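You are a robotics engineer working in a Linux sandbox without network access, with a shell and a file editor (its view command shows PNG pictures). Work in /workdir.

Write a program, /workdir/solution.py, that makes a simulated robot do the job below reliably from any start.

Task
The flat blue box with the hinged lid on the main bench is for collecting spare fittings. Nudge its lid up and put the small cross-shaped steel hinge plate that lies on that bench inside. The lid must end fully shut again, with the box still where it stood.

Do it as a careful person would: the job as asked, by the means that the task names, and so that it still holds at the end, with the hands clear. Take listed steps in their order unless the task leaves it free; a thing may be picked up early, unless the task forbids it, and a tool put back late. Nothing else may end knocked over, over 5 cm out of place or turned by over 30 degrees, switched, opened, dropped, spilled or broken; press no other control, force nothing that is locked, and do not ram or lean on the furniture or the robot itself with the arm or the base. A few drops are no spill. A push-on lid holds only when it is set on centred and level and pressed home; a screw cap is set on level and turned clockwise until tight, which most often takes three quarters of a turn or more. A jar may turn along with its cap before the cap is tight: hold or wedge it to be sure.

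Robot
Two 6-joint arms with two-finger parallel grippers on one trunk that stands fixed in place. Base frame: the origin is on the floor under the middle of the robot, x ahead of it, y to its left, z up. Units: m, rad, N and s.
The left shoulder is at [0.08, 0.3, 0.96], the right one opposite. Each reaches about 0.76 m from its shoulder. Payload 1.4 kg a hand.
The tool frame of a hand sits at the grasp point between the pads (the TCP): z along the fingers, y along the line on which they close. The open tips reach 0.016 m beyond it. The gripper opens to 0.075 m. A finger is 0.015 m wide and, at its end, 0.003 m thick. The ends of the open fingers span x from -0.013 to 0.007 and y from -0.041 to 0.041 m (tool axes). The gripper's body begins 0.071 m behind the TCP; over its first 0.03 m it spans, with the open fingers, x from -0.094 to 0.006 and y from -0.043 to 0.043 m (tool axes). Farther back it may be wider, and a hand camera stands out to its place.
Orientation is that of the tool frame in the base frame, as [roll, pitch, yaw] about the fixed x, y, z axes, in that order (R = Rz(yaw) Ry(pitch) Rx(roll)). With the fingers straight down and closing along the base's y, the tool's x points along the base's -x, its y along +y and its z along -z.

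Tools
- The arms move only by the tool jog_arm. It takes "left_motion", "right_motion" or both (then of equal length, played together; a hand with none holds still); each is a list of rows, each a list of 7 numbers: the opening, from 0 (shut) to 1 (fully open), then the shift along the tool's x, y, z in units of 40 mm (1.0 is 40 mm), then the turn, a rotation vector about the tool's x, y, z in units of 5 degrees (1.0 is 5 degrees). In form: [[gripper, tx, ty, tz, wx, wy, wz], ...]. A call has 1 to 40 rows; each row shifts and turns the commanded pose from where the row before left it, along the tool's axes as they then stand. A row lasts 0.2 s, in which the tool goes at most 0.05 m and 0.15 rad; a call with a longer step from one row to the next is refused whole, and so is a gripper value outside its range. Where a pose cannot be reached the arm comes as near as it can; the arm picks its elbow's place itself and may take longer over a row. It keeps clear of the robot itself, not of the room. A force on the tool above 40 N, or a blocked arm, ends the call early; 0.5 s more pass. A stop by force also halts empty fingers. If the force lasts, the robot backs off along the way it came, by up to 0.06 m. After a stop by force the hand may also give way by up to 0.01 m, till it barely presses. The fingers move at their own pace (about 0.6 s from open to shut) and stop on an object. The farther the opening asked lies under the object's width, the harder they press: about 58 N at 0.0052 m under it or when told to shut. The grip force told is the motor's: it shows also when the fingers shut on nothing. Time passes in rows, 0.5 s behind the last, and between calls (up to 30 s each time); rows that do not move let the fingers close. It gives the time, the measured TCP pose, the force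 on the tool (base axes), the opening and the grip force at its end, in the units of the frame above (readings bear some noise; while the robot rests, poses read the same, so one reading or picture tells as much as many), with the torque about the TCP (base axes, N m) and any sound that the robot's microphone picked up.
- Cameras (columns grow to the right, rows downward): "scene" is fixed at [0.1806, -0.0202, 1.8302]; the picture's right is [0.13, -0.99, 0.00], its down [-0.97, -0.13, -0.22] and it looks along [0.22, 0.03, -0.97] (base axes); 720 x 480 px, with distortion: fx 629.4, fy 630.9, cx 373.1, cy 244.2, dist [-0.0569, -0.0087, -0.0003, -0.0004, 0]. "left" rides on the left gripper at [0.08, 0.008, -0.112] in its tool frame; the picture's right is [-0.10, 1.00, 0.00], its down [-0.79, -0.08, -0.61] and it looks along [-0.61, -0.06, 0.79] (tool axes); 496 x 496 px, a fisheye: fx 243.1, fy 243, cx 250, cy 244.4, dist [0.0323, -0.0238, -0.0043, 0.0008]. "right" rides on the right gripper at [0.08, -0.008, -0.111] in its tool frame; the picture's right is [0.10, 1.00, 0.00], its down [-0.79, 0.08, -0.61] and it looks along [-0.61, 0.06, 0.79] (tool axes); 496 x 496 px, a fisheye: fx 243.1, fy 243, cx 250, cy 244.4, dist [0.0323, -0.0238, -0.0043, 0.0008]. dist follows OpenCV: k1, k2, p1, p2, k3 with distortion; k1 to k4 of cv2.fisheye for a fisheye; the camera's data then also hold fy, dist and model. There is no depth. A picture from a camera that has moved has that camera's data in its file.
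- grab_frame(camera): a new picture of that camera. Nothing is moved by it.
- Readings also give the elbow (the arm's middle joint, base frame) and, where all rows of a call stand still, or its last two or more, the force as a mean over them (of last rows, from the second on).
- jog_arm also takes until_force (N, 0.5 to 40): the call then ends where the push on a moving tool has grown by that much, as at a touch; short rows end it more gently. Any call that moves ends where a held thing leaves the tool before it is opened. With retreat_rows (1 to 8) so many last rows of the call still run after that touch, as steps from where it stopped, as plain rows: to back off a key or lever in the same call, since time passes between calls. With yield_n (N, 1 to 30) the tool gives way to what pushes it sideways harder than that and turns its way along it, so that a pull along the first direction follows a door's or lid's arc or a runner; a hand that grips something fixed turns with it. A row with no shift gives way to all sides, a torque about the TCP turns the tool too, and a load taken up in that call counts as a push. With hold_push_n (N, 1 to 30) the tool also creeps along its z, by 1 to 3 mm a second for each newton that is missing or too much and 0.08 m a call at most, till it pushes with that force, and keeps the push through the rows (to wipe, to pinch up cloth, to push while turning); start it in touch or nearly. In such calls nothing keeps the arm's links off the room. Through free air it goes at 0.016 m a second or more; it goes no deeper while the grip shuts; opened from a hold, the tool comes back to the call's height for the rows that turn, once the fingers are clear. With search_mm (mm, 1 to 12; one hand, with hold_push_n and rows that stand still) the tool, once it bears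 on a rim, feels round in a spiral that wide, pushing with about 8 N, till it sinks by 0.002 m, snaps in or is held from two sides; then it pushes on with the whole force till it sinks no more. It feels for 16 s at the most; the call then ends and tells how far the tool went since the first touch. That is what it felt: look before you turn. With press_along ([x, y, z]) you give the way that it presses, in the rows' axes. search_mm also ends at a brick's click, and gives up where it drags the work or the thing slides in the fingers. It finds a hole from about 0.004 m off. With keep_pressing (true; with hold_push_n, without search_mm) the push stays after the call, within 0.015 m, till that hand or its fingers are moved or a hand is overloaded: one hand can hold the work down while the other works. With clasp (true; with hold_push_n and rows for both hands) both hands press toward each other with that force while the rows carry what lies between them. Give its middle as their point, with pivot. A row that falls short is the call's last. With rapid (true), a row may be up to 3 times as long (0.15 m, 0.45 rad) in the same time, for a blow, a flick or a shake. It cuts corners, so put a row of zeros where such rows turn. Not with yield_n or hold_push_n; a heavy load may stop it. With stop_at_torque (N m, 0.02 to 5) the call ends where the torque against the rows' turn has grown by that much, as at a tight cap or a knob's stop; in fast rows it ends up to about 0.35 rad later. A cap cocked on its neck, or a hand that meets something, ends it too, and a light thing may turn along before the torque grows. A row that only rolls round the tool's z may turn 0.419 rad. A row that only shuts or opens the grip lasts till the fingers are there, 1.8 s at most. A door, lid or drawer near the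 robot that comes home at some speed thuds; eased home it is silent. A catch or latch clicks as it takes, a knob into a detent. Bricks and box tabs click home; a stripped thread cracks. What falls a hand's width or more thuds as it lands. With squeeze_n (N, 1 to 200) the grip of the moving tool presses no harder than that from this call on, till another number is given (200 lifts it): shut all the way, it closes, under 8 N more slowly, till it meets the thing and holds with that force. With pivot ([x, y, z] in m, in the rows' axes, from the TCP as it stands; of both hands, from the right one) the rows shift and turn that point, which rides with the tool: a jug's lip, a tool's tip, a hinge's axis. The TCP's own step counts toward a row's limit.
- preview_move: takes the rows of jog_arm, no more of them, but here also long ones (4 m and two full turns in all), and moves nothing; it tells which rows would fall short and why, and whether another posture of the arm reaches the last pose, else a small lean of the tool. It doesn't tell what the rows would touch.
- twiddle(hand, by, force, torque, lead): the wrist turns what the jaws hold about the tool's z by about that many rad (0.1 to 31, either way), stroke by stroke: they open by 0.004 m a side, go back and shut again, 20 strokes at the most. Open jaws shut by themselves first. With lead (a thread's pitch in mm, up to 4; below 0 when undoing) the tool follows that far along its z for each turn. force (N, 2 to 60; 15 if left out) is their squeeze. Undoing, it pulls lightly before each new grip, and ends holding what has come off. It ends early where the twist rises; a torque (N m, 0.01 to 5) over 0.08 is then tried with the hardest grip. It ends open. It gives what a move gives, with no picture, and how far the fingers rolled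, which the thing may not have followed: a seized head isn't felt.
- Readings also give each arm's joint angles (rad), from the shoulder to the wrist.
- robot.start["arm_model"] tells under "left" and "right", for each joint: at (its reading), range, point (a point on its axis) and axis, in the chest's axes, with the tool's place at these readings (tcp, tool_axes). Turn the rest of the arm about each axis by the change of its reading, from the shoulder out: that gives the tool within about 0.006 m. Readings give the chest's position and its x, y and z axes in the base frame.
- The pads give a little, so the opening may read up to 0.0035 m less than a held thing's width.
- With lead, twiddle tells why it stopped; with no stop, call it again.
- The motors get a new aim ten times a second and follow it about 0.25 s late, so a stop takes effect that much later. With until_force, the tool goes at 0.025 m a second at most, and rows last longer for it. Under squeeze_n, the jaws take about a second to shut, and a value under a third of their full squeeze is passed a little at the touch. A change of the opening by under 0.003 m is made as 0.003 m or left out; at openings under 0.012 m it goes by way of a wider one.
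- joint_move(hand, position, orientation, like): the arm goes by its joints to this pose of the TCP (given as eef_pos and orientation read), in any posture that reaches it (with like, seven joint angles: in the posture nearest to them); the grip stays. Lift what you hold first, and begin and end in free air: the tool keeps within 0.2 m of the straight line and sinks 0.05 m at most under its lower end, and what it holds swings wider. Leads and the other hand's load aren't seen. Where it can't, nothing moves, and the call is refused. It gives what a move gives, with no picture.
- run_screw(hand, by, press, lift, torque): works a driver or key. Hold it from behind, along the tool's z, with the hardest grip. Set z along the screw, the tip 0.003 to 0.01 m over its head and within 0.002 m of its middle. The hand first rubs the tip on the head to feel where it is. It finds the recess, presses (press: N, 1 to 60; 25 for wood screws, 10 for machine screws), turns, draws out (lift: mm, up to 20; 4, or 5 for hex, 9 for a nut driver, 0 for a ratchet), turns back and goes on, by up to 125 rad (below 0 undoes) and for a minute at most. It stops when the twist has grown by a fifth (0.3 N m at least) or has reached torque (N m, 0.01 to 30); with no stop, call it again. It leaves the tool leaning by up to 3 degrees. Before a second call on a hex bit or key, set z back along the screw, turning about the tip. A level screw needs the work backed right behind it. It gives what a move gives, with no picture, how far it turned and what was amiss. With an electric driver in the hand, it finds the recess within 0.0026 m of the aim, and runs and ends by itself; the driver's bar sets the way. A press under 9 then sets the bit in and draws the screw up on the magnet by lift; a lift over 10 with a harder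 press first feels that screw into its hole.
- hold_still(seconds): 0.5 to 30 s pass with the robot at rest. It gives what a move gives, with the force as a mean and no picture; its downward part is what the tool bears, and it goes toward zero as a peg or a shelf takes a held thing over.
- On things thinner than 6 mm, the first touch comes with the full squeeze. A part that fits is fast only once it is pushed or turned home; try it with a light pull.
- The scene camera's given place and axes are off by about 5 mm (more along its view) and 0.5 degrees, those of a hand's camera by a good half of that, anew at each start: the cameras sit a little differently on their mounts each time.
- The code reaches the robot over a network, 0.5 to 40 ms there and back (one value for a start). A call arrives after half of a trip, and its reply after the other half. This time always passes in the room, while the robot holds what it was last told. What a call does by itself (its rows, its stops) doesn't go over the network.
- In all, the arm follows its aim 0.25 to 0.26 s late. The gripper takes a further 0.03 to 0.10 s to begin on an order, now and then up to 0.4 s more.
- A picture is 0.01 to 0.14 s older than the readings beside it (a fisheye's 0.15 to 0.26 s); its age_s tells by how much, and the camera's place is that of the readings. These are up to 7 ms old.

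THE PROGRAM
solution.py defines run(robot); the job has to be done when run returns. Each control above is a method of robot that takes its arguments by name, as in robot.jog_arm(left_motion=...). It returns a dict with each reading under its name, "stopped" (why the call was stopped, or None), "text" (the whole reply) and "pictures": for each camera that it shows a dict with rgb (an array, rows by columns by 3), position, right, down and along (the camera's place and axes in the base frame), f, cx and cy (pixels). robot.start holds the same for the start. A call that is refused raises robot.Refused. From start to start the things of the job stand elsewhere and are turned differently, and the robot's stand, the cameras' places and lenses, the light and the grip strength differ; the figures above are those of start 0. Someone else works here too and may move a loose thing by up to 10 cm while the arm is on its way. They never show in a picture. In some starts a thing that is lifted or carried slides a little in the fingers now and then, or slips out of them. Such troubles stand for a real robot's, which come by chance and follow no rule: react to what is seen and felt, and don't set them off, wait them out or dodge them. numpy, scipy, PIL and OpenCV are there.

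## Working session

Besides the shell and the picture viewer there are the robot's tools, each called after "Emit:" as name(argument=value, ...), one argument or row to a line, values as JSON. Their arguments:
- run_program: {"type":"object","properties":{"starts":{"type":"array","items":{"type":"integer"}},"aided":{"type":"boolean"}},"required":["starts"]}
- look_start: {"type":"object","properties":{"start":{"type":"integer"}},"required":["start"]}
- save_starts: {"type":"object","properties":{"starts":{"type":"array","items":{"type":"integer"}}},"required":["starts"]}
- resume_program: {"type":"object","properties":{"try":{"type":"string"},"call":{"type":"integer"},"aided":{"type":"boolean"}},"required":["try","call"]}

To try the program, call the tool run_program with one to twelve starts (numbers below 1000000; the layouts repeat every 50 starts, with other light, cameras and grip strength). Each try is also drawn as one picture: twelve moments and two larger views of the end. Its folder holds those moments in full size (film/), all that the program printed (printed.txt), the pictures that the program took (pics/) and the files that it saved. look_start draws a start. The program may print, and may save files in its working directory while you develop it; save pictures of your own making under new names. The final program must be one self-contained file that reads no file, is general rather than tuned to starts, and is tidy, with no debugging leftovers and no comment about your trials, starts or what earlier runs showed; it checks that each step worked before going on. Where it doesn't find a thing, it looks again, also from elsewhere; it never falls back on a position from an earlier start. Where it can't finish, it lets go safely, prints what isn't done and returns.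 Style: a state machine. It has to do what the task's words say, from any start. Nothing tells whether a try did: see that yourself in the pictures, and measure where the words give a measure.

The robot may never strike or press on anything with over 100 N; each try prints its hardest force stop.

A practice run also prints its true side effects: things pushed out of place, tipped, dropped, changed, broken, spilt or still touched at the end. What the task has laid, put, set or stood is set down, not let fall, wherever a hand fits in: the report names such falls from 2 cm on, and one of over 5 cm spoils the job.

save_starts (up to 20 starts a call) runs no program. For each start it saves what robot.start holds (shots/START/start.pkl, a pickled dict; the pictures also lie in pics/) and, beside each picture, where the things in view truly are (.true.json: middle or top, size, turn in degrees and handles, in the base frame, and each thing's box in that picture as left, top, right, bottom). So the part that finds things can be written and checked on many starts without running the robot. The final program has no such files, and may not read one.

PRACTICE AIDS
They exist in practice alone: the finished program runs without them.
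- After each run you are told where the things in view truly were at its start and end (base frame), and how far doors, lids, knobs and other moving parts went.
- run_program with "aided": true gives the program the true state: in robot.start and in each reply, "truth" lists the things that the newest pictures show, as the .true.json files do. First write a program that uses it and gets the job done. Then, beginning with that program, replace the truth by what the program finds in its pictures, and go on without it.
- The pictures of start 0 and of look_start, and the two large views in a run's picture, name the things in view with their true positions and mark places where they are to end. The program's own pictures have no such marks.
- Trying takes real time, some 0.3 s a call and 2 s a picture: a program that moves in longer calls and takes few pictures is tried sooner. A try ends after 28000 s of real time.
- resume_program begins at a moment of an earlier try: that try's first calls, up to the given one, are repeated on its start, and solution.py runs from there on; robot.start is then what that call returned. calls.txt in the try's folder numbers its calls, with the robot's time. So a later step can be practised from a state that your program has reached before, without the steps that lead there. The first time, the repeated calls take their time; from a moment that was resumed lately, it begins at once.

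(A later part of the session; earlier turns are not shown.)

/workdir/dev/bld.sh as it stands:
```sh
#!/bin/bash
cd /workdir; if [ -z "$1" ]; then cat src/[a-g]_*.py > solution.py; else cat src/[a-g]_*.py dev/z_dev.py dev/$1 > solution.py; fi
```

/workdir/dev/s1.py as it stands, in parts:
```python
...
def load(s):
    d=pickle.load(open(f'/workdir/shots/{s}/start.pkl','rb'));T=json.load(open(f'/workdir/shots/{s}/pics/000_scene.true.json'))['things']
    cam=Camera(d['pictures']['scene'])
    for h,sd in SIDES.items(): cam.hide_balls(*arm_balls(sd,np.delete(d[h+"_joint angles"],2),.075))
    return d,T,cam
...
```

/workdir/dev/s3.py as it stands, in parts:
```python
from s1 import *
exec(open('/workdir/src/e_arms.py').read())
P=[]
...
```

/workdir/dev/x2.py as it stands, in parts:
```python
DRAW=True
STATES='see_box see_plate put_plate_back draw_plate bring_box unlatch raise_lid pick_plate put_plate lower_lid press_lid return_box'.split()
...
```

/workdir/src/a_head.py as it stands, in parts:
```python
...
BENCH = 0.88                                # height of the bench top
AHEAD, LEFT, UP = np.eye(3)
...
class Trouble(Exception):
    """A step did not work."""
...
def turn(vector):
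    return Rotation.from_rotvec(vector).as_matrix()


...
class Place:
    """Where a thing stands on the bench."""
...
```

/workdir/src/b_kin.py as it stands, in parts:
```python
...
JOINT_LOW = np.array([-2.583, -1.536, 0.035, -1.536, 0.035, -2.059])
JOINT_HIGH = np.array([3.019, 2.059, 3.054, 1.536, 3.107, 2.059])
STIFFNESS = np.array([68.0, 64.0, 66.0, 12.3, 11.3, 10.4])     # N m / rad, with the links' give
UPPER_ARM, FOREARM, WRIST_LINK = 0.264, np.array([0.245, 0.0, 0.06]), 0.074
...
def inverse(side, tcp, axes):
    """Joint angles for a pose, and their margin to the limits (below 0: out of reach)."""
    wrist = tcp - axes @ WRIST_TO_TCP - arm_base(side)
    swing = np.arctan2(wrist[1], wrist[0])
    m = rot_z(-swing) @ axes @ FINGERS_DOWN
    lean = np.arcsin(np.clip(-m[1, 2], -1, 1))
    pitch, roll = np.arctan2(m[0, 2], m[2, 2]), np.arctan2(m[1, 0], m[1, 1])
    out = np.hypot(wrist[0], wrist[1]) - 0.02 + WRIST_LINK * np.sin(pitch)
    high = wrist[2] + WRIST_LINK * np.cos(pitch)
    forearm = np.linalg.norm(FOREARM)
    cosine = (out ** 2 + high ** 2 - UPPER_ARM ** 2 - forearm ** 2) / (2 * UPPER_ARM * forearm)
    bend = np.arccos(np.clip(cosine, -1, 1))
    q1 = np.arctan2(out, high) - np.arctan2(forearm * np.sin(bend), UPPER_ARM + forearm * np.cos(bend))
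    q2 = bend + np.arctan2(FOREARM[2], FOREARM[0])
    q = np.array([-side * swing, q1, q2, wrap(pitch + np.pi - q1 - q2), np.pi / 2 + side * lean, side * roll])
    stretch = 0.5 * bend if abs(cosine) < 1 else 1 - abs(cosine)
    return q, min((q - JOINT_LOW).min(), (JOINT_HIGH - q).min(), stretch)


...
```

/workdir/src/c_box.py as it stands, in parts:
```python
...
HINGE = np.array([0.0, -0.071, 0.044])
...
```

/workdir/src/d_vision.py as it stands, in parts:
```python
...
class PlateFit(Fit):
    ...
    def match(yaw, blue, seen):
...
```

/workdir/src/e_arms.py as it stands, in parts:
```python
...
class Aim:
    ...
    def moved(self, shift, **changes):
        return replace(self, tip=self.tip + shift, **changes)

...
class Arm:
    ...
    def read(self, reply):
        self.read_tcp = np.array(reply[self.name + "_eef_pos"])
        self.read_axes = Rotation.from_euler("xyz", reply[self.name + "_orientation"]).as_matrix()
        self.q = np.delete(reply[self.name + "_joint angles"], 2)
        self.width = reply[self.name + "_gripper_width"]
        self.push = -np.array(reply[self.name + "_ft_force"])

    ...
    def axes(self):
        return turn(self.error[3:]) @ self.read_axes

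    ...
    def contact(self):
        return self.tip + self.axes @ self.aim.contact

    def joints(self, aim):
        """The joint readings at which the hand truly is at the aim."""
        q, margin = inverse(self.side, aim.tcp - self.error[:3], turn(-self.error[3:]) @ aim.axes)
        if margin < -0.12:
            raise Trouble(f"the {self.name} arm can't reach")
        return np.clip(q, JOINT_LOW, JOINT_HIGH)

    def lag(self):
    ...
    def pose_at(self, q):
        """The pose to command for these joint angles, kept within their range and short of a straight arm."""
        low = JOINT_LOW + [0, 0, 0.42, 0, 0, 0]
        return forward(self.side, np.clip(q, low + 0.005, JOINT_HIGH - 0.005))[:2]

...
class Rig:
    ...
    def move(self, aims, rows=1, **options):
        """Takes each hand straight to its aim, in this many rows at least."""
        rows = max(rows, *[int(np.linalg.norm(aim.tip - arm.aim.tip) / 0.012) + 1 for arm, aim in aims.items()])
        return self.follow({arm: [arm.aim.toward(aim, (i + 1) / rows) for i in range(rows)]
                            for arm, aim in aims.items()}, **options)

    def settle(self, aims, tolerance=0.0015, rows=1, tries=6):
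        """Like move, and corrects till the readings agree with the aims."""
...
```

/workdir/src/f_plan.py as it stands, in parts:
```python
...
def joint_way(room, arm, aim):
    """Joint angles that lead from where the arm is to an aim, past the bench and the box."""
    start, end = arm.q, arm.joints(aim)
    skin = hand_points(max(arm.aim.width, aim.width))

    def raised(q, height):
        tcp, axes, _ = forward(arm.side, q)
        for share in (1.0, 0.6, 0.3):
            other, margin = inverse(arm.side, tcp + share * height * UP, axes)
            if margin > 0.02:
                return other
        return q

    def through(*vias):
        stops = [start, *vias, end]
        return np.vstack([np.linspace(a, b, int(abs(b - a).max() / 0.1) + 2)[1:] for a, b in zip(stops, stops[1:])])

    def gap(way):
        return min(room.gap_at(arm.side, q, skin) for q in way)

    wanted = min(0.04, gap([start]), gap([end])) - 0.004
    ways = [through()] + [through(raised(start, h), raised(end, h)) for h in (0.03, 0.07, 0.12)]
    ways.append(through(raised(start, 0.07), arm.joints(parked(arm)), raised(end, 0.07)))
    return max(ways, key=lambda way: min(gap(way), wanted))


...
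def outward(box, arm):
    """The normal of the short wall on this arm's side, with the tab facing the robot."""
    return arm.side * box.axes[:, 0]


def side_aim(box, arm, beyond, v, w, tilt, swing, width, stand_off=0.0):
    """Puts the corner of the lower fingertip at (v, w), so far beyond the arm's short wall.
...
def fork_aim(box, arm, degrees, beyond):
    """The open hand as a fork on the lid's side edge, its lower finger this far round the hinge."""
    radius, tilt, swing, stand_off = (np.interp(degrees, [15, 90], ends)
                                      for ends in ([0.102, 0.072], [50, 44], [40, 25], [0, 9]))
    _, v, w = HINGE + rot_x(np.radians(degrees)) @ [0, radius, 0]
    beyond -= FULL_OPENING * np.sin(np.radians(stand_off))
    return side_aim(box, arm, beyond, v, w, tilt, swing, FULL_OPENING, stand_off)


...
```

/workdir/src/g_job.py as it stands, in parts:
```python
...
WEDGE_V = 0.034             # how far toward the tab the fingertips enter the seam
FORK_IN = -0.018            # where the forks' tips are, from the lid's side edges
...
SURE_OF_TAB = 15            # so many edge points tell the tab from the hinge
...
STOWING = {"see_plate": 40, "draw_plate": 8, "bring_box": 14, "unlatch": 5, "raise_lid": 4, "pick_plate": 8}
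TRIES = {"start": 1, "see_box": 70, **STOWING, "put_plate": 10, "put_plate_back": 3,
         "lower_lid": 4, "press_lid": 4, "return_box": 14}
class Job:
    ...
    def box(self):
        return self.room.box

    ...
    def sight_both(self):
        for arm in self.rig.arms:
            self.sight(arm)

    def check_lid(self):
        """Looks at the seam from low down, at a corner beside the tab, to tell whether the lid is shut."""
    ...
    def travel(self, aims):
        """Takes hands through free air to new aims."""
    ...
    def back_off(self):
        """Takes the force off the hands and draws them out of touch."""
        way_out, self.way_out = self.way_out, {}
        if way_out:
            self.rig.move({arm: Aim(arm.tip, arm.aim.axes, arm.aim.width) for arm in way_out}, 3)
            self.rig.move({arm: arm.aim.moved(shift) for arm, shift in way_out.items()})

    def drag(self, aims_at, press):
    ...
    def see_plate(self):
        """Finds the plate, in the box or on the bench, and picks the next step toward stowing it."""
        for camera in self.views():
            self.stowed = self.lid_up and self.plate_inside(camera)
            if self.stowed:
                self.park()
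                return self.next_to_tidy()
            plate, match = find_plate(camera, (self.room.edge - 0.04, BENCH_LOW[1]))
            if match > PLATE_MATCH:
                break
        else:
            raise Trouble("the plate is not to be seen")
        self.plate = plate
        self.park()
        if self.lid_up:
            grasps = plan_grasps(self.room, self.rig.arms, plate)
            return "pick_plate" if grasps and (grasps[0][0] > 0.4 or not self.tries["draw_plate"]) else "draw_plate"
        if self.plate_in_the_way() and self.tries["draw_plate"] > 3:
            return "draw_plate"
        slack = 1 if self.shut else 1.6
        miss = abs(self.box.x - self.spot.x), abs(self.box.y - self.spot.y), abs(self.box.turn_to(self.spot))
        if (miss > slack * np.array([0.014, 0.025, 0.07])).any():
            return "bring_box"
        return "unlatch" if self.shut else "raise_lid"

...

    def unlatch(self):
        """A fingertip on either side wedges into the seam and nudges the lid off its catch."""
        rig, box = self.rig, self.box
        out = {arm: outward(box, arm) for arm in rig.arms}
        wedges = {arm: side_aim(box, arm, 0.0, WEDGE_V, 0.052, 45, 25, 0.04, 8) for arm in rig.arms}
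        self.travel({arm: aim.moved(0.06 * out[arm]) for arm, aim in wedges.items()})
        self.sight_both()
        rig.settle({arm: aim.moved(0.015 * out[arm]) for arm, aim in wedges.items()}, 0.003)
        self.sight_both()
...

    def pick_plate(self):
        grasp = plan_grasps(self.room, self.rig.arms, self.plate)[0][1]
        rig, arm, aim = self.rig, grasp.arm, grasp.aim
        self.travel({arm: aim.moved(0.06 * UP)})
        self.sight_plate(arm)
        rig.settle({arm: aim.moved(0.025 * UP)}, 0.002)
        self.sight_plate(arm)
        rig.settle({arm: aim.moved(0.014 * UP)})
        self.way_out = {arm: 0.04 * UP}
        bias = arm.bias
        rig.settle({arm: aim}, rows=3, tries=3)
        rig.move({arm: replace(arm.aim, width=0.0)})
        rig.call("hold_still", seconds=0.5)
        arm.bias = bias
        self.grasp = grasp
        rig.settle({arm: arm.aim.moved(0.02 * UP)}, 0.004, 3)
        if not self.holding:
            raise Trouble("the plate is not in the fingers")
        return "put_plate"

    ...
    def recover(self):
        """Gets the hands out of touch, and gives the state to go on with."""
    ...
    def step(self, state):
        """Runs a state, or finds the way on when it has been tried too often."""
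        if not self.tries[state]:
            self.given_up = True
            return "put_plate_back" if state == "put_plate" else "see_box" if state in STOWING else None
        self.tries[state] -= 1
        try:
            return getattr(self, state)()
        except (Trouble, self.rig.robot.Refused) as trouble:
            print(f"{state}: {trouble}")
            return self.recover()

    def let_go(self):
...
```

Emit:
run_program(
  starts=[72],
  aided=true,
)

```text
start 72: the program ran to its end; ended at 540 s after 431 calls; force stops 2, the hardest at 40 N; side effects: none; picture: runs/064_start72/film.png
truly, at the start (base frame, m): hinge plate middle [0.598, 0.165, 0.884], turned 180.0 degrees; round knob middle [0.635, -0.258, 0.892], turned 90.0 degrees; lunch box middle [0.536, -0.06, 0.901], turned -97.0 degrees; lunch box lid middle [0.533, -0.06, 0.947], turned to -0.0 degrees (shut 0.0, open 105.0); filled trim board middle [0.8, -0.35, 0.889], turned -88.0 degrees; freshly glued block middle [0.51, 0.69, 0.905], turned -88.0 degrees; freshly glued block middle [0.57, 0.69, 0.905], turned -90.0 degrees; dark pine sample middle [0.675, 0.64, 0.89], turned -87.0 degrees; mitred return piece middle [0.77, -0.55, 0.889], turned -90.0 degrees
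truly, at the end (base frame, m): hinge plate middle [0.556, 0.213, 0.884], turned 180.0 degrees; freshly glued block middle [0.51, 0.69, 0.905], turned -88.0 degrees; freshly glued block middle [0.57, 0.69, 0.905], turned -90.0 degrees; freshly filled sample board middle [0.55, -0.73, 0.889], turned -93.0 degrees; round knob middle [0.635, -0.258, 0.892], turned 90.0 degrees; dark pine sample middle [0.675, 0.64, 0.89], turned -87.0 degrees
truly, parts that move: lunch box lid turns from 0 (shut) to 105 (open) degrees: -0 at the start, -0 to 8.3 on the way, -0 at the end; middle runner screw slides from 0 (shut) to 14 (open) mm: 0 at the start, 0 to 0 on the way, 0 at the end; left runner screw slides from 0 (shut) to 14 (open) mm: 0 at the start, 0 to 0 on the way, 0 at the end; glue gun switch turns from -25 (shut) to 25 (open) degrees: -25 at the start, -25 to -25 on the way, -25 at the end; glue gun trigger slides from 0 (shut) to 9 (open) mm: -0 at the start, -0 to -0 on the way, -0 at the end
t [3 4 -1] [-3.3 -2.9  1.6] m153/141+22
  gap 1.3 -0.0
TROUBLE in raise_lid the lid is still on its catch #323 t398 true (522 -9 87.7) lid -0.0 tilt 0 plate [0.556, 0.213, 0.884] t0
raise_lid: the lid is still on its catch
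see_box -> see_plate seen (523 -3 87.6) lid 0 votes 152 #325 t403  plate [0.556, 0.213, 0.884] t0
see_plate -> unlatch plate (558 220 -2.0) #325 t403  plate [0.556, 0.213, 0.884] t0
  sight 327 left [2 8 -1] [0.6 2.3 0.3] m99/92+7
  sight 328 right [6 11 -6] [-1.6 -3.2  4. ] m124/115+10
  sight 332 left [4 8 -3] [0.9 1.8 0.4] m165/161+4
  sight 333 right [-6 9 1] [-3.  -4.   2.3] m170/165+7
unlatch -> see_box #354 t433 true (526 -9 87.1) lid 2.6 tilt 0 plate [0.556, 0.213, 0.884] t0
see_box -> see_plate seen (528 -3 86.6) lid 0 votes 152 #356 t437  plate [0.556, 0.213, 0.884] t0
see_plate -> raise_lid plate (558 220 -2.0) #356 t437  plate [0.556, 0.213, 0.884] t0
see_box -> press_lid seen (528 -3 86.6) lid 0 votes 152 #357 t437  plate [0.556, 0.213, 0.884] t0
  sight 359 left [1 11 1] [1.5 1.3 1. ] m125/111+18
  sight 360 right [2 6 -0] [-2.5 -3.4  3. ] m142/125+27
!! 367 stopped in row 3 (left hand): the force on the tool passed its limit at 40 N (the readings are from  []
    367 heard: click
  sight 372 right [-0 2 5] [-3.3 -1.8  0.4] m164/147+25
  gap 0.8 -0.0
press_lid -> see_box #372 t464 true (527 -9 87.1) lid -0.0 tilt 0 plate [0.556, 0.213, 0.884] t0
see_box -> return_box seen (528 -3 86.9) lid 0 votes 177 #374 t469  plate [0.556, 0.213, 0.884] t0
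  sight 376 left [2 11 -4] [0.9 1.8 0.1] m112/109+3
  sight 377 right [0 5 1] [-3.7 -1.7  3.1] m200/212+5
return_box -> see_box #392 t490 true (545 -63 81.4) lid -0.0 tilt 0 plate [0.556, 0.213, 0.884] t0
see_box -> return_box seen (547 -57 81.1) lid 0 votes 202 #394 t494  plate [0.556, 0.213, 0.884] t0
  sight 396 left [3 13 -2] [1.1 1.5 0.7] m114/112+4
  sight 397 right [1 6 3] [-3.3 -1.8  3.6] m194/190+6
return_box -> see_box #411 t513 true (543 -59 83.7) lid -0.0 tilt 0 plate [0.556, 0.213, 0.884] t0
see_box -> return_box seen (545 -53 83.6) lid 0 votes 229 #413 t518  plate [0.556, 0.213, 0.884] t0
  sight 415 left [4 12 -4] [0.8 1.5 0.4] m119/115+4
  sight 416 right [2 4 3] [-2.9 -1.4  4.1] m167/182+5
return_box -> see_box #429 t535 true (539 -62 81.4) lid -0.0 tilt 0 plate [0.556, 0.213, 0.884] t0
see_box -> None seen (541 -56 81.1) lid 0 votes 253 #431 t540  plate [0.556, 0.213, 0.884] t0
Not done: the plate is not in the box
end #431 t540  plate [0.556, 0.213, 0.884] t0 cpu 38
```

```bash
cd /workdir; grep -v 'see_plate\|platefit' runs/064_start72/printed.txt | cut -c1-135 | sed -n '8,100p'
```

```text
  sight 48 right [-6 9 2] [-2.9 -4.3  2.2] m180/171+10
unlatch -> see_box #73 t86 true (522 0 -268.3) lid 2.6 tilt 0 plate [0.556, 0.213, 0.884] t0
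  sight 77 right [3 8 -1] [-3.9 -4.3  2.2] m139/155+16
  gap 6.1 2.6
  sight 79 left [6 7 -3] [0.3 1.4 0.2] m142/123+21
  sight 80 right [-5 11 -1] [-2.8 -4.9  2.1] m137/115+22
  sight 84 left [7 7 -4] [ 0.4  1.4 -0. ] m166/145+22
  sight 85 right [-4 9 -1] [-2.6 -4.9  1.8] m165/145+21
     89 (522 0 -268.3) 2.6 | [107 33 36] p[-1 2 1] w75 | [-105 32 38] p[2 5 -2] w75
     90 (522 0 -268.3) 2.6 | [107 31 38] p[-1 3 0] w75
     91 (522 0 -268.3) 2.6 | [104 31 37] p[-3 4 1] w75 | [-105 31 38] p[4 5 -0] w75
     92 (522 0 -268.3) 2.6 | [104 31 37] p[-4 5 2] w75 | [-105 31 38] p[4 5 -2] w75
     93 (522 0 -268.3) 2.6 | [104 29 39] p[-4 3 3] w75 | [-104 30 36] p[4 2 2] w75
     94 (521 0 -268.3) 2.6 | [104 31 40] p[-6 2 4] w75 | [-103 30 36] p[5 -0 2] w75
     95 (525 0 -268.3) 2.6 | [102 30 43] p[-7 1 4] w75 | [-102 31 41] p[6 1 4] w75
     96 (554 0 71.4) 2.7 | [90 33 53] p[-2 1 3] w75 | [-88 37 54] p[1 -3 2] w75
     97 (558 2 68.8) 2.6 | [83 38 58] p[1 0 2] w75 | [-82 39 58] p[-1 -0 1] w75
     98 (558 2 68.8) 2.6 | [94 31 54] p[1 1 2] w75 | [-95 29 55] p[-1 -4 2] w75
     99 (558 2 68.8) 2.6 | [93 30 57] p[0 0 2] w75 | [-94 28 55] p[1 2 0] w75
     100 (558 2 68.8) 2.6 | [-92 29 55] p[0 -1 3] w75
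     101 (558 2 68.8) 2.6 | [89 29 66] p[0 0 2] w75 | [-88 30 62] p[1 0 2] w75
     102 (558 2 68.8) 2.6 | [86 28 67] p[-0 3 2] w75 | [-86 28 66] p[-0 -2 4] w75
     103 (558 2 68.8) 2.6 | [85 24 78] p[-0 0 3] w75 | [-85 22 80] p[1 -0 2] w75
     104 (558 2 68.8) 2.6 | [84 14 94] p[-1 -2 1] w75 | [-84 15 95] p[0 -6 2] w75
     105 (558 2 68.8) 2.6 | [84 15 93] p[-0 -4 1] w75 | [-84 14 95] p[0 -3 -1] w75
     106 (558 2 68.8) 2.6 | [83 6 102] p[-1 -6 0] w75 | [-83 4 100] p[0 -6 2] w75
     107 (558 2 68.8) 2.6 | [83 3 98] p[-0 -5 1] w75
     108 (558 2 68.8) 2.6 | [83 -6 107] p[-1 -3 -2] w75 | [-82 -6 107] p[0 -8 1] w75
     109 (558 2 68.8) 2.6 | [81 -17 113] p[-0 -6 1] w75 | [-81 -18 114] p[0 -8 2] w75
     110 (558 2 68.8) 2.6 | [80 -29 117] p[-1 -6 2] w75 | [-81 -29 117] p[-1 -13 2] w75
     111 (558 2 68.8) 2.6 | [79 -41 119] p[-1 -10 1] w75 | [-78 -41 120] p[1 -9 2] w75
     112 (558 2 68.8) 2.6 | [76 -52 119] p[-1 -7 3] w75 | [-77 -52 121] p[-0 -9 3] w75
     113 (558 2 68.8) 2.6 | [75 -64 119] p[-0 -6 2] w75 | [-76 -64 119] p[0 -7 0] w75
     114 (558 2 68.8) 2.6 | [74 -74 116] p[-1 -8 3] w75 | [-75 -75 117] p[-0 -9 2] w75
     115 (558 2 68.8) 2.6 | [74 -78 115] p[-1 -7 2] w75 | [-75 -79 117] p[2 -11 3] w75
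raise_lid -> see_box #117 t132 true (558 2 68.8) lid 2.6 tilt 0 plate [0.556, 0.213, 0.884] t0
  sight 121 left [4 13 -11] [-0.4 -0.2 -0.8] m160/146+19
  sight 122 right [-1 8 -0] [-4.5 -4.4  3.4] m211/196+19
bring_box -> see_box #136 t157 true (519 -10 68.8) lid 2.6 tilt 0 plate [0.556, 0.213, 0.884] t0
  sight 140 left [-0 12 -7] [ 0.2 -0.7  0.3] m141/123+18
  sight 141 right [-2 8 -0] [-3.9 -4.4  3.8] m202/186+18
    145 heard: click
TROUBLE in move the right arm can't reach #147 t174 true (522 -6 79.6) lid -0.0 tilt 0 plate [0.556, 0.213, 0.884] t0
TROUBLE in bring_box the right arm can't reach #147 t174 true (522 -6 79.6) lid -0.0 tilt 0 plate [0.556, 0.213, 0.884] t0
bring_box: the right arm can't reach
  sight 153 left [1 9 -1] [1.4 1.2 0.4] m86/82+4
  sight 154 right [2 7 2] [-3.  -1.7  3.6] m175/178+5
bring_box -> see_box #168 t203 true (522 -6 -268.9) lid -0.0 tilt 0 plate [0.556, 0.213, 0.884] t0
  sight 172 right [3 2 -0] [-3.6 -3.1  1.6] m168/148+26
  gap 1.2 -0.0
TROUBLE in raise_lid the lid is still on its catch #172 t213 true (530 -33 -268.9) lid -0.0 tilt 0 plate [0.556, 0.213, 0.884] t0
raise_lid: the lid is still on its catch
  sight 176 left [-1 11 -1] [1.2 1.  0.9] m87/85+2
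  sight 177 right [5 7 1] [-2.4 -3.6  3.2] m172/171+6
bring_box -> see_box #190 t237 true (518 -4 -267.7) lid -0.0 tilt 0 plate [0.556, 0.213, 0.884] t0
  sight 194 left [2 8 -1] [0.9 1.7 0.8] m119/117+2
  sight 195 right [-5 8 2] [-2.8 -4.1  2.5] m139/125+14
  sight 200 left [3 7 -2] [0.9 1.8 0.8] m166/164+4
  sight 201 right [-6 9 2] [-2.8 -4.2  2.4] m172/167+9
unlatch -> see_box #225 t276 true (520 -4 -267.1) lid 2.6 tilt 0 plate [0.556, 0.213, 0.884] t0
  sight 229 right [5 4 -2] [-3.4 -3.3  1.9] m138/153+19
  gap 5.9 2.6
  sight 231 left [6 7 -4] [0.3 1.2 0.6] m140/119+22
  sight 232 right [-6 10 -1] [-2.7 -5.   2.1] m151/126+25
  sight 236 left [6 8 -4] [0.5 1.4 0.4] m162/144+19
  sight 237 right [-4 10 -1] [-2.5 -5.1  2.3] m169/149+22
     244 (520 -4 -267.1) 2.6 | [108 32 36] p[-1 -2 -1] w75 | [-108 31 41] p[1 1 -1] w75
     245 (520 -3 -267.1) 2.6 | [105 32 36] p[-2 -2 -2] w75 | [-104 32 41] p[2 1 -0] w75
     246 (520 -4 -267.1) 2.6 | [104 29 37] p[-2 -2 -0] w75
     247 (520 -5 -266.6) 2.6 | [103 30 37] p[-3 -0 1] w75 | [-105 30 40] p[3 5 1] w75
     248 (520 -6 -266.6) 2.6 | [102 31 38] p[-4 -2 3] w75 | [-105 28 37] p[5 0 2] w75
     249 (520 -6 -266.6) 2.6 | [102 29 42] p[-5 0 3] w75 | [-105 26 43] p[6 3 1] w75
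     250 (530 -3 -267.7) 2.6 | [101 29 46] p[-7 1 2] w75 | [-99 31 43] p[4 1 3] w75
     251 (547 -11 -251.4) 2.6 | [79 41 59] p[0 1 3] w75 | [-75 40 59] p[0 3 1] w75
     252 (547 -11 -251.4) 2.6 | [90 33 59] p[1 4 3] w75 | [-93 32 55] p[-1 -1 1] w75
     253 (547 -11 -251.4) 2.6 | [91 30 56] p[-1 -2 2] w75 | [-93 31 54] p[1 -1 2] w75
     254 (547 -11 -251.4) 2.6 | [-91 29 56] p[-0 -0 3] w75
     255 (547 -11 -251.4) 2.6 | [89 28 61] p[-0 1 3] w75 | [-89 29 64] p[1 -0 3] w75
     256 (547 -11 -251.4) 2.6 | [86 29 66] p[0 0 2] w75
     257 (547 -11 -251.4) 2.6 | [85 22 79] p[-2 -0 2] w75 | [-88 23 81] p[-0 1 1] w75
     258 (547 -11 -251.4) 2.6 | [-86 23 82] p[1 2 1] w75
     259 (548 -11 -250.7) 2.6 | [84 14 94] p[0 -4 2] w75 | [-84 14 96] p[0 -5 1] w75
     260 (548 -11 -250.7) 2.6 | [84 15 94] p[-1 -2 0] w75 | [-84 15 89] p[1 -5 1] w75
     261 (548 -11 -250.7) 2.6 | [82 6 101] p[-1 -7 1] w75 | [-82 5 100] p[1 -7 1] w75
     262 (548 -11 -250.7) 2.6 | [83 5 99] p[-2 -1 0] w75
     263 (548 -11 -250.7) 2.6 | [82 -5 107] p[-1 -5 0] w75 | [-81 -7 110] p[1 3 -1] w75
     264 (548 -11 -250.7) 2.6 | [81 -17 112] p[-0 -7 2] w75 | [-81 -17 113] p[0 -9 3] w75
     265 (548 -11 -250.7) 2.6 | [81 -28 117] p[-1 -6 -1] w75 | [-80 -28 117] p[0 -5 1] w75
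     266 (548 -11 -250.7) 2.6 | [78 -39 120] p[-1 -8 2] w75 | [-80 -40 120] p[0 -9 2] w75
     267 (548 -11 -250.7) 2.6 | [78 -52 121] p[1 -1 0] w75 | [-78 -52 121] p[0 3 0] w75
     268 (548 -11 -250.7) 2.6 | [76 -62 119] p[-2 -11 3] w75 | [-76 -62 118] p[-1 -11 3] w75
     269 (548 -11 -250.7) 2.6 | [76 -72 117] p[-1 -10 3] w75 | [-75 -73 117] p[-0 0 -0] w75
     270 (548 -11 -250.7) 2.6 | [75 -77 118] p[-1 -7 2] w75 | [-75 -78 117] p[0 -12 2] w75
```

```bash
cd /workdir; grep -n 'see_box ->' runs/064_start72/printed.txt | cut -c1-135 | sed -n '5,10p'; python3 - <<'E'
import pickle,numpy as np
np.set_printoptions(precision=3,suppress=True,linewidth=200)
L=pickle.load(open('runs/064_start72/log.pkl','rb'))
for i in list(range(142,152))+list(range(162,175)):
    o=L[i][2];b=[t['centre'] for t in o.get('truth') or [] if t['name']=='lunch box' and 'centre' in t]
    print(i,L[i][0],o.get('time_s'),*[np.array(o[k]) for k in('left_eef_pos','left_ft_force','right_eef_pos','right_ft_force') if k in o],b)
E
```

```text
54:see_box -> see_plate seen (561 8 68.7) lid 0 votes 76 #119 t137  plate [0.556, 0.213, 0.884] t0
59:see_box -> see_plate seen (521 -3 68.6) lid 0 votes 76 #138 t162  plate [0.556, 0.213, 0.884] t0
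67:see_box -> see_plate seen (524 1 82.7) lid 0 votes 76 #151 t182  plate [0.556, 0.213, 0.884] t0
72:see_box -> see_plate seen (531 -26 91.3) lid 0 votes 76 #170 t207  plate [0.556, 0.213, 0.884] t0
78:see_box -> see_plate seen (531 -26 91.4) lid 0 votes 104 #174 t218  plate [0.556, 0.213, 0.884] t0
83:see_box -> see_plate seen (519 2 92.1) lid 0 votes 130 #192 t242  plate [0.556, 0.213, 0.884] t0
142 jog_arm 169.0 [0.501 0.074 0.996] [ 3.2 -2.9  2.6] [ 0.53  -0.102  0.984] [8.3 3.  2.9] [[0.519, -0.01, 0.902]]
143 jog_arm 169.7 [0.502 0.076 0.987] [ 2.6 -1.6  1.5] [ 0.53  -0.102  0.983] [6.7 1.7 2.1] [[0.519, -0.01, 0.902]]
144 jog_arm 170.4 [0.501 0.076 0.987] [ 1.7 -1.1  2. ] [ 0.528 -0.102  0.982] [4.2 0.7 0.5] [[0.519, -0.01, 0.902]]
145 jog_arm 172.0 [0.496 0.079 0.972] [ 1.7 -1.1 13.4] [ 0.523 -0.104  0.969] [ 3.2  0.3 12.5] [[0.519, -0.01, 0.901]]
146 jog_arm 172.9 [0.493 0.076 0.972] [ 5.2 -0.9 10.8] [ 0.524 -0.102  0.969] [-11.1  -4.9   8.3] [[0.52, -0.009, 0.901]]
147 jog_arm 174.2 [0.478 0.072 0.972] [ 8.3 -1.7 10.1] [ 0.542 -0.096  0.965] [-5.3 -4.2 22.2] [[0.522, -0.006, 0.902]]
148 jog_arm 175.8 [0.479 0.072 0.975] [-5.5  2.  -3.9] [ 0.546 -0.095  0.972] [13.8  4.4  4.5] [[0.523, -0.005, 0.902]]
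149 jog_arm 177.0 [0.478 0.074 1.01 ] [-4.4  2.6 -2.3] [ 0.54  -0.098  1.008] [-10.6  -4.4  -5.5] [[0.523, -0.005, 0.902]]
150 jog_arm 181.7 [0.291 0.476 1.014] [6.2 3.9 3.2] [ 0.291 -0.474  1.015] [ 2.5 -1.1  1.7] []
151 grab_frame None []
162 jog_arm 196.8 [0.464 0.07  0.972] [4.7 0.7 9.5] [ 0.555 -0.086  0.968] [-8.7 -4.9  7. ] [[0.522, -0.006, 0.902]]
163 jog_arm 197.6 [0.463 0.07  0.972] [ 4.5  1.3 10. ] [ 0.555 -0.086  0.968] [ 2.9 -0.7 13. ] [[0.522, -0.006, 0.902]]
164 jog_arm 198.3 [0.463 0.07  0.972] [ 5.2  1.8 10.4] [ 0.554 -0.086  0.968] [ 5.1 -0.7 13.3] [[0.522, -0.006, 0.902]]
165 jog_arm 199.0 [0.463 0.07  0.972] [6.1 1.4 9.5] [ 0.554 -0.085  0.968] [ 1.9 -2.  12.4] [[0.522, -0.006, 0.902]]
166 jog_arm 200.1 [0.467 0.073 0.972] [-6.   2.4  6.9] [ 0.555 -0.089  0.968] [ 3.1  1.1 12.5] [[0.522, -0.006, 0.902]]
167 jog_arm 201.5 [0.468 0.073 0.978] [ 5.4 -3.7  0.8] [ 0.556 -0.089  0.971] [4.3 2.7 2.5] [[0.522, -0.006, 0.902]]
168 jog_arm 202.8 [0.466 0.074 1.014] [-7.2  4.  -3.2] [ 0.54  -0.097  0.971] [-9.1 -2.9 -1.7] [[0.522, -0.006, 0.902]]
169 jog_arm 207.2 [0.291 0.465 1.02 ] [2.1 1.1 1.6] [ 0.284 -0.476  1.011] [ 4.2 -3.4  3.2] []
170 grab_frame None []
171 jog_arm 212.8 [0.291 0.465 1.02 ] [3.  1.8 1.6] [ 0.42  -0.16   0.986] [ 1.  -1.6 -0.3] [[0.53, -0.033, 0.902]]
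172 grab_frame None [[0.53, -0.033, 0.902]]
173 jog_arm 217.5 [0.291 0.465 1.019] [2.9 1.2 1.5] [ 0.29  -0.47   1.016] [-3.7  3.1 -3.4] []
174 grab_frame None []
```

```bash
cd /workdir; python3 - <<'E'
p='src/b_kin.py';s=open(p).read()
s=s.replace('''    bend = np.arccos(np.clip(cosine, -1, 1))
''','''    stretch = 0.5 * np.arccos(cosine) if abs(cosine) < 1 else 1 - abs(cosine)
    bend = max(np.arccos(np.clip(cosine, -1, 1)), LEAST_BEND)
''').replace('''    stretch = 0.5 * bend if abs(cosine) < 1 else 1 - abs(cosine)
''','')
s=s.replace("STIFFNESS =","LEAST_BEND = 0.25                           # a straighter arm may flip its elbow\nSTIFFNESS =")
open(p,'w').write(s)

p='src/e_arms.py';s=open(p).read()
s=s.replace('''        q, margin = inverse(self.side, aim.tcp - self.error[:3], turn(-self.error[3:]) @ aim.axes)
        if margin < -0.12:
            raise Trouble(f"the {self.name} arm can't reach")
        return np.clip(q, JOINT_LOW, JOINT_HIGH)
''','''        q, _ = inverse(self.side, aim.tcp - self.error[:3], turn(-self.error[3:]) @ aim.axes)
        return np.clip(q, JOINT_LOW, JOINT_HIGH)
''')
s=s.replace("low = JOINT_LOW + [0, 0, 0.42, 0, 0, 0]","low = JOINT_LOW + [0, 0, 0.15 + LEAST_BEND, 0, 0, 0]")
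s=s.rstrip('\n')+'''


class Pinch:
    """A fingertip of each hand, pressed on the box's two short walls. The walls are too smooth to give a hold."""

    def __init__(self, rig, box, aims):
        self.rig, self.box, self.aims = rig, box, aims
        self.lead = {arm: np.zeros(3) for arm in aims}

    @property
    def spacing(self):
        return np.linalg.norm(self.rig.left.contact - self.rig.right.contact)

    def squeeze(self, force, rows=2):
        """Presses with this force, and steers the fingertips back to their places along the walls."""
        if self.rig.move({arm: aim.moved(self.lead[arm], force=-force * (outward(self.box, arm) + 0.09 * UP))
                          for arm, aim in self.aims.items()}, rows):
            raise Trouble("the hands were stopped at the seam")
        along = self.box.axes[:, 1]
        for arm, aim in self.aims.items():
            self.lead[arm] += 0.8 * along * (along @ (aim.tip + aim.axes @ aim.contact - arm.contact))

    def seat(self, force):
        """Slides the fingertips down the lid's skirt till they catch on the base's rim."""
        for share in (1 / 3, 2 / 3, 1):
            self.squeeze(share * force)
        for _ in range(9):
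            sliding = [arm for arm in self.aims if arm.push[2] > -6.5 and arm.contact[2] > BENCH + 0.035]
            if not sliding:
                break
            for arm in sliding:
                self.lead[arm] -= 0.007 * UP
            self.squeeze(force, 4)

    def wedge(self, forces):
        """Presses harder and harder, with little weight on the rim, till the fingertips sink in. Then eases off."""
        for force in forces:
            before = self.spacing
            for arm in self.aims:
                self.lead[arm] += np.clip(0.0025 * (-arm.push[2] - 2), -0.005, 0.01) * UP
            self.squeeze(force)
            if before - self.spacing > 0.0025:
                break
        for share in (0.7, 0.4, 0.1):
            for arm in self.aims:
                self.lead[arm][2] *= 0.6
            self.squeeze(share * force)


'''
open(p,'w').write(s)

p='src/f_plan.py';s=open(p).read()
s=s.replace('''    start, end = arm.q, arm.joints(aim)
''','''    if inverse(arm.side, aim.tcp, aim.axes)[1] < -0.03:
        raise Trouble(f"the {arm.name} arm can't reach")
    start, end = arm.q, arm.joints(aim)
''')
s=s.replace("[40, 25], [0, 9]","[35, 25], [0, 9]")
open(p,'w').write(s)

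p='src/g_job.py';s=open(p).read()
s=s.replace('''            self.rig.move({arm: arm.aim.moved(shift) for arm, shift in way_out.items()})
''','''            self.rig.settle({arm: arm.aim.moved(shift) for arm, shift in way_out.items()}, 0.008, tries=4)
''')
a=s.index("    def unlatch");b=s.index("    def pick_plate")
s=s[:a]+'''    def come_beside(self, aims):
        """Brings both hands in from the sides, to just short of these aims."""
        out = {arm: outward(self.box, arm) for arm in aims}
        self.travel({arm: aim.moved(0.06 * out[arm] + 0.005 * UP) for arm, aim in aims.items()})
        self.sight_both()
        self.rig.settle({arm: aim.moved(0.018 * out[arm]) for arm, aim in aims.items()}, 0.003)
        self.sight_both()
        self.way_out = {arm: 0.045 * out[arm] for arm in aims}
        self.rig.settle({arm: aim.moved(0.004 * out[arm]) for arm, aim in aims.items()})

    def unlatch(self):
        """A fingertip on either side wedges into the seam and nudges the lid off its catch."""
        wedges = {arm: side_aim(self.box, arm, 0.0, WEDGE_V, 0.051, 45, 25, 0.04, 8) for arm in self.rig.arms}
        self.come_beside(wedges)
        if self.tab_votes < SURE_OF_TAB:
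            raise Trouble("the tab can't be told from the hinge")
        self.touched, self.shut = True, False
        pinch = Pinch(self.rig, self.box, wedges)
        pinch.seat(12)
        pinch.wedge(range(14, 29, 2))
        self.back_off()
        return "see_box"

    def forks(self, degrees, beyond):
        return {arm: fork_aim(self.box, arm, degrees, beyond) for arm in self.rig.arms}

    def swing_lid(self, way):
        """The forks follow a list of (degrees, beyond), and draw out to the sides."""
        for degrees, beyond in way:
            self.rig.settle(self.forks(degrees, beyond), 0.003, rows=2, tries=2)
        self.back_off()
        return "see_box"

    def raise_lid(self):
        """The lower fingers slip into the gap and take the lid round to its stop."""
        self.check_lid()
        if self.shut:
            raise Trouble("the lid is still on its catch")
        self.come_beside(self.forks(6, 0.0))
        Pinch(self.rig, self.box, self.forks(6, 0.0)).seat(8)
        entry = [(3, -0.007), (6, -0.011), (9, -0.015)]
        return self.swing_lid(entry + [(degrees, FORK_IN) for degrees in (*range(12, 96, 8), 96)])

    def lower_lid(self):
        """The forks take the standing lid and ease it down onto its catch."""
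        self.come_beside(self.forks(96, 0.008))
        leaving = [(7, -0.013), (4, -0.007), (2.5, -0.002), (2, 0.006)]
        return self.swing_lid([(degrees, FORK_IN) for degrees in (96, *range(84, 11, -8))] + leaving)

'''+s[b:]
s=s.replace('''            print(f"{state}: {trouble}")
            return self.recover()
''','''            print(f"{state}: {trouble}")
            return "recover"
''')
s=s.replace('TRIES = {"start": 1, "see_box": 70,','TRIES = {"start": 1, "recover": 40, "see_box": 70,')
open(p,'w').write(s)
E
dev/bld.sh x2.py; grep -n 'unlatch ->' runs/064_start72/printed.txt | head -1 | cut -c1-60
```

```text
17:unlatch -> see_box #73 t86 true (522 0 -268.3) lid 2.6 ti
```

Emit:
run_program(
  starts=[72],
  aided=true,
)

```text
start 72: the program ran to its end; ended at 185 s after 161 calls; force stops 0; side effects: lunch box was pushed out of place; lunch box lid was changed; picture: runs/065_start72/film.png
truly, at the start (base frame, m): hinge plate middle [0.598, 0.165, 0.884], turned 180.0 degrees; round knob middle [0.635, -0.258, 0.892], turned 90.0 degrees; lunch box middle [0.536, -0.06, 0.901], turned -97.0 degrees; lunch box lid middle [0.533, -0.06, 0.947], turned to -0.0 degrees (shut 0.0, open 105.0); filled trim board middle [0.8, -0.35, 0.889], turned -88.0 degrees; freshly glued block middle [0.51, 0.69, 0.905], turned -88.0 degrees; freshly glued block middle [0.57, 0.69, 0.905], turned -90.0 degrees; dark pine sample middle [0.675, 0.64, 0.89], turned -87.0 degrees; mitred return piece middle [0.77, -0.55, 0.889], turned -90.0 degrees
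truly, at the end (base frame, m): hinge plate middle [0.517, 0.029, 0.888], turned 171.0 degrees; lunch box top [0.533, 0.002, 0.884], turned -87.0 degrees; freshly glued block middle [0.51, 0.69, 0.905], turned -88.0 degrees; freshly glued block middle [0.57, 0.69, 0.905], turned -90.0 degrees; freshly filled sample board middle [0.55, -0.73, 0.889], turned -93.0 degrees; round knob middle [0.635, -0.258, 0.892], turned 90.0 degrees; dark pine sample middle [0.675, 0.64, 0.89], turned -87.0 degrees
truly, parts that move: lunch box lid turns from 0 (shut) to 105 (open) degrees: -0 at the start, -0 to 105 on the way, 105 at the end; middle runner screw slides from 0 (shut) to 14 (open) mm: 0 at the start, 0 to 0 on the way, 0 at the end; left runner screw slides from 0 (shut) to 14 (open) mm: 0 at the start, 0 to 0 on the way, 0 at the end; glue gun switch turns from -25 (shut) to 25 (open) degrees: -25 at the start, -25 to -25 on the way, -25 at the end; glue gun trigger slides from 0 (shut) to 9 (open) mm: -0 at the start, -0 to -0 on the way, -0 at the end; cordless drill chuck turns from 0 (shut) to 360 (open) degrees: 0 at the start, 0 to 0 on the way, 0 at the end
67.7) 74.7 | [-76 -64 118] p[1 -8 1] w75
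     117 (533 2 -267.1) 103.2 | [75 -75 118] p[-0 2 -1] w75 | [-74 -74 116] p[-1 -8 1] w75
     118 (533 2 -267.1) 105.0 | [75 -79 118] p[-1 -3 -0] w75 | [-74 -80 117] p[-0 -3 1] w75
raise_lid -> see_box #120 t138 true (533 2 -267.1) lid 105.0 tilt 0 plate [0.559, 0.213, 0.884] t0
see_box -> see_plate seen (535 8 92.5) lid 105 votes 77 #122 t142  plate [0.559, 0.213, 0.884] t0
see_plate -> pick_plate plate (561 220 2.0) #122 t142  plate [0.559, 0.213, 0.884] t0
  platefit 124 [3 8 -3] [-2 8 4] [0.3 2.6 2.3] match 0.97 doubt [12 14 16]
  platefit 129 [-2 9 4] [-3 9 1] [-0.4  1.9  2.2] match 0.94 doubt [7 5 8]
pick_plate -> put_plate #138 t159 true (533 2 -267.1) lid 105.0 tilt 0 plate [0.557, 0.21, 0.9] t1
  sight 140 left [3 6 -3] [ 0.2  1.2 -0.3] m141/162+0
  sight 146 left [3 12 -4] [ 0.5  0.9 -0.5] m156/181+0
put_plate -> see_box #154 t176 true (533 2 -267.1) lid 105.0 tilt 0 plate [0.517, 0.029, 0.888] t0
see_box -> see_plate seen (535 8 92.4) lid 105 votes 77 #156 t181  plate [0.517, 0.029, 0.888] t0
see_plate -> lower_lid plate (561 220 2.0) #156 t181  plate [0.517, 0.029, 0.888] t0
TROUBLE in lower_lid the right arm can't reach #156 t181  plate [0.517, 0.029, 0.888] t0
lower_lid: the right arm can't reach
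see_box -> see_plate seen (535 8 92.4) lid 105 votes 77 #158 t183  plate [0.517, 0.029, 0.888] t0
see_plate -> lower_lid plate (561 220 2.0) #158 t183  plate [0.517, 0.029, 0.888] t0
TROUBLE in lower_lid the right arm can't reach #158 t183  plate [0.517, 0.029, 0.888] t0
lower_lid: the right arm can't reach
see_box -> see_plate seen (535 8 92.4) lid 105 votes 77 #159 t183  plate [0.517, 0.029, 0.888] t0
see_plate -> lower_lid plate (561 220 2.0) #159 t183  plate [0.517, 0.029, 0.888] t0
TROUBLE in lower_lid the right arm can't reach #159 t183  plate [0.517, 0.029, 0.888] t0
lower_lid: the right arm can't reach
see_box -> see_plate seen (535 8 92.4) lid 105 votes 77 #160 t183  plate [0.517, 0.029, 0.888] t0
see_plate -> lower_lid plate (561 220 2.0) #160 t183  plate [0.517, 0.029, 0.888] t0
TROUBLE in lower_lid the right arm can't reach #160 t183  plate [0.517, 0.029, 0.888] t0
lower_lid: the right arm can't reach
see_box -> see_plate seen (535 8 92.4) lid 105 votes 77 #161 t183  plate [0.517, 0.029, 0.888] t0
see_plate -> lower_lid plate (561 220 2.0) #161 t183  plate [0.517, 0.029, 0.888] t0
Not done: the lid is not shut; the box is not back in its place
end #161 t183  plate [0.517, 0.029, 0.888] t0 cpu 13
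```

```bash
cd /workdir; grep -v 'see_plate\|platefit' runs/065_start72/printed.txt | cut -c1-125 | sed -n '9,52p'; python3 - <<'E'
exec(open('/workdir/dev/g13.py').read().split("if __name__")[0])
box=Place(.535,.008,np.radians(92.4))
for d,b,h in((96,-.018,0),(96,.03,0),(96,.068,.005)):
    a=fork_aim(box,A,d,b).moved(h*UP);print(d,b,*inverse(-1,a.tcp,a.axes))
E
```

```text
unlatch -> see_box #74 t88 true (521 -1 -267.7) lid 2.6 tilt 0 plate [0.559, 0.213, 0.884] t0
  sight 78 right [5 5 -2] [-4.  -3.6  1.7] m144/164+16
  gap 6.1 2.6
  sight 80 left [5 8 -1] [0.6 1.4 0.5] m145/124+21
  sight 81 right [-4 11 -1] [-2.5 -5.   2.5] m162/143+21
  sight 85 left [5 8 -3] [0.7 1.4 0.5] m176/160+17
  sight 86 right [-5 8 1] [-2.6 -4.8  2. ] m189/170+19
     87 (521 -1 -267.7) 2.6 | [109 31 51] p[-1 1 -2] w75 | [-109 30 57] p[1 1 -2] w75
     88 (521 -1 -267.7) 2.6 | [108 32 52] p[-1 -1 -0] w75 | [-108 31 55] p[1 -2 -2] w75
     89 (521 -1 -267.7) 2.6 | [109 32 53] p[-1 -6 -0] w75
     90 (521 -1 -267.7) 2.6 | [108 29 54] p[0 0 0] w75
     91 (521 0 -268.3) 2.5 | [105 29 54] p[-4 0 0] w75 | [-104 31 51] p[2 -6 -2] w75
     92 (521 0 -268.3) 2.5 | [104 28 55] p[-8 4 0] w75 | [-103 33 51] p[5 -5 -0] w75
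     93 (521 0 -268.3) 2.4 | [103 29 55] p[-8 1 -1] w75 | [-102 30 54] p[9 -0 -2] w75
     94 (521 0 -268.3) 2.4 | [104 30 52] p[-10 3 -2] w75 | [-102 27 52] p[10 -1 -3] w75
     95 (522 1 -268.3) 3.8 | [102 32 48] p[-9 -0 -3] w75 | [-99 30 47] p[7 1 -5] w75
     96 (522 1 -268.3) 3.8 | [102 31 48] p[-9 -2 -5] w75 | [-99 30 47] p[8 -0 -7] w75
     97 (523 0 -268.9) 4.0 | [101 30 47] p[-11 -1 -8] w75 | [-100 30 47] p[9 -1 -6] w75
     98 (523 0 -268.9) 4.2 | [103 28 49] p[-1 -5 3] w75 | [-101 29 47] p[3 -1 -1] w75
     99 (524 -1 -269.4) 4.3 | [101 27 49] p[-4 5 1] w75 | [-101 29 48] p[4 -1 2] w75
     100 (524 -1 -269.4) 4.7 | [100 27 49] p[-5 -5 1] w75 | [-100 30 49] p[4 -6 1] w75
     101 (524 -1 -268.9) 6.3 | [98 28 51] p[-6 2 2] w75 | [-98 28 51] p[6 3 -1] w75
     102 (525 -1 -268.3) 12.8 | [73 41 59] p[0 0 1] w75 | [-74 38 57] p[-1 1 2] w75
     103 (527 1 -270.0) 12.8 | [86 32 61] p[1 -1 4] w75 | [-85 33 59] p[-2 3 3] w75
     104 (528 1 -270.0) 15.6 | [87 29 67] p[2 -0 5] w75 | [-87 31 65] p[-0 -0 3] w75
     105 (528 1 -270.0) 22.9 | [87 24 81] p[1 -3 2] w75 | [-87 25 79] p[-0 -3 3] w75
     106 (529 1 -270.0) 23.2 | [85 22 81] p[-1 7 1] w75
     107 (529 1 -270.0) 32.5 | [86 14 92] p[1 -5 3] w75 | [-86 16 96] p[1 -4 4] w75
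     108 (530 1 -269.4) 32.8 | [85 15 93] p[0 -5 1] w75 | [-85 14 96] p[0 -4 0] w75
     109 (532 2 -268.3) 35.6 | [84 4 99] p[-1 -6 1] w75 | [-84 6 99] p[0 -6 1] w75
     110 (533 2 -268.3) 41.9 | [83 -6 107] p[-0 -5 0] w75 | [-83 -5 107] p[-0 -9 2] w75
     111 (533 2 -268.3) 48.1 | [81 -18 112] p[-0 -4 0] w75 | [-81 -16 113] p[0 -10 2] w75
     112 (533 2 -267.7) 54.2 | [79 -31 118] p[-1 -7 1] w75 | [-80 -29 117] p[0 -11 3] w75
     113 (533 2 -267.7) 60.6 | [79 -42 120] p[0 -6 1] w75 | [-79 -41 121] p[-0 -9 2] w75
     114 (534 2 -267.7) 67.7 | [77 -53 120] p[-1 -5 0] w75 | [-78 -52 121] p[0 -7 1] w75
     115 (534 2 -267.7) 74.6 | [76 -64 119] p[-1 -7 2] w75 | [-77 -63 121] p[0 -10 2] w75
     116 (534 2 -267.7) 74.7 | [-76 -64 118] p[1 -8 1] w75
     117 (533 2 -267.1) 103.2 | [75 -75 118] p[-0 2 -1] w75 | [-74 -74 116] p[-1 -8 1] w75
     118 (533 2 -267.1) 105.0 | [75 -79 118] p[-1 -3 -0] w75 | [-74 -80 117] p[-0 -3 1] w75
raise_lid -> see_box #120 t138 true (533 2 -267.1) lid 105.0 tilt 0 plate [0.559, 0.213, 0.884] t0
pick_plate -> put_plate #138 t159 true (533 2 -267.1) lid 105.0 tilt 0 plate [0.557, 0.21, 0.9] t1
  sight 140 left [3 6 -3] [ 0.2  1.2 -0.3] m141/162+0
  sight 146 left [3 12 -4] [ 0.5  0.9 -0.5] m156/181+0
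put_plate -> see_box #154 t176 true (533 2 -267.1) lid 105.0 tilt 0 plate [0.517, 0.029, 0.888] t0
96 -0.018 [0.13 1.04 0.55 0.9  0.87 1.88] 0.15397665390938686
96 0.03 [0.04 1.07 0.49 1.   0.81 1.79] 0.11339557177241201
96 0.068 [-0.03  1.06  0.49  1.07  0.78  1.7 ] -0.03251225763635168
```

```bash
cd /workdir; python3 - <<'E'
p='src/f_plan.py';s=open(p).read()
a=s.index("    radius, tilt, swing, stand_off =");b=s.index("    _, v, w = HINGE + rot_x")
s=s[:a]+'''    last_swing = np.interp(box.x, [0.5, 0.55], [22, 33])        # fingers that point ahead reach farther
    radius, tilt, swing, stand_off = (np.interp(degrees, [15, 90], ends)
                                      for ends in ([0.088, 0.078], [50, 44], [35, last_swing], [0, 9]))
'''+s[b:]
open(p,'w').write(s)
p='src/g_job.py';s=open(p).read()
s=s.replace("aim.moved(0.06 * out[arm] + 0.005 * UP)","aim.moved(0.06 * out[arm] - 0.02 * AHEAD + 0.005 * UP)")
s=s.replace("entry = [(3, -0.007), (6, -0.011), (9, -0.015)]","entry = [(7, -0.006), (10, -0.009), (13, -0.013)]")
s=s.replace("(*range(12, 96, 8), 96)","range(17, 98, 8)").replace("self.forks(96, 0.008)","self.forks(97, 0.008)").replace("(96, *range(84, 11, -8))","range(97, 16, -8)")
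s=s.replace("leaving = [(7, -0.013), (4, -0.007), (2.5, -0.002), (2, 0.006)]","leaving = [(11, -0.014), (7, -0.008), (4, -0.003), (2.5, 0.005)]")
s=s.replace("[0.014, 0.025, 0.07]","[0.012, 0.025, 0.06]")
open(p,'w').write(s)
E
sed -i "s/^TRACE=.*/TRACE=('raise_lid','lower_lid','unlatch','press_lid')/; s/^DRAW=True/DRAW=False/" dev/x2.py; dev/bld.sh x2.py
cat > dev/sm.py <<'E'
import sys,glob,re
for d in sorted(glob.glob('/workdir/runs/%s*'%sys.argv[1])):
    T=open(d+'/printed.txt').read().split('\n');print('==',d[14:])
    for l in T:
        if l.startswith('     ') or re.match(r'  (sight|platefit)|see_plate|TROUBLE|    \d+ heard: $',l) or not l: continue
        if l.startswith('see_box ->') and len(sys.argv)<3: continue
        print(l.replace(' -> see_box','').replace('tilt 0 ','')[:140])
E
cat >> dev/z_dev.py <<'E'
import builtins
_out=[]
def print(*a,**k):
    _out.append(' '.join(map(str,a)))
_run2=run
def run(robot):
    try: _run2(robot)
    finally:
        open('full.txt','w').write('\n'.join(_out))
        builtins.print(' / '.join(l[:70] for l in _out if l.split(':')[0] in TRIES or l.startswith(('!!','Done','Not done','end')))[-600:])
E
sed -i "s#/printed.txt#/full.txt#" dev/sm.py; dev/bld.sh x2.py
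```

```text
(no output)
```

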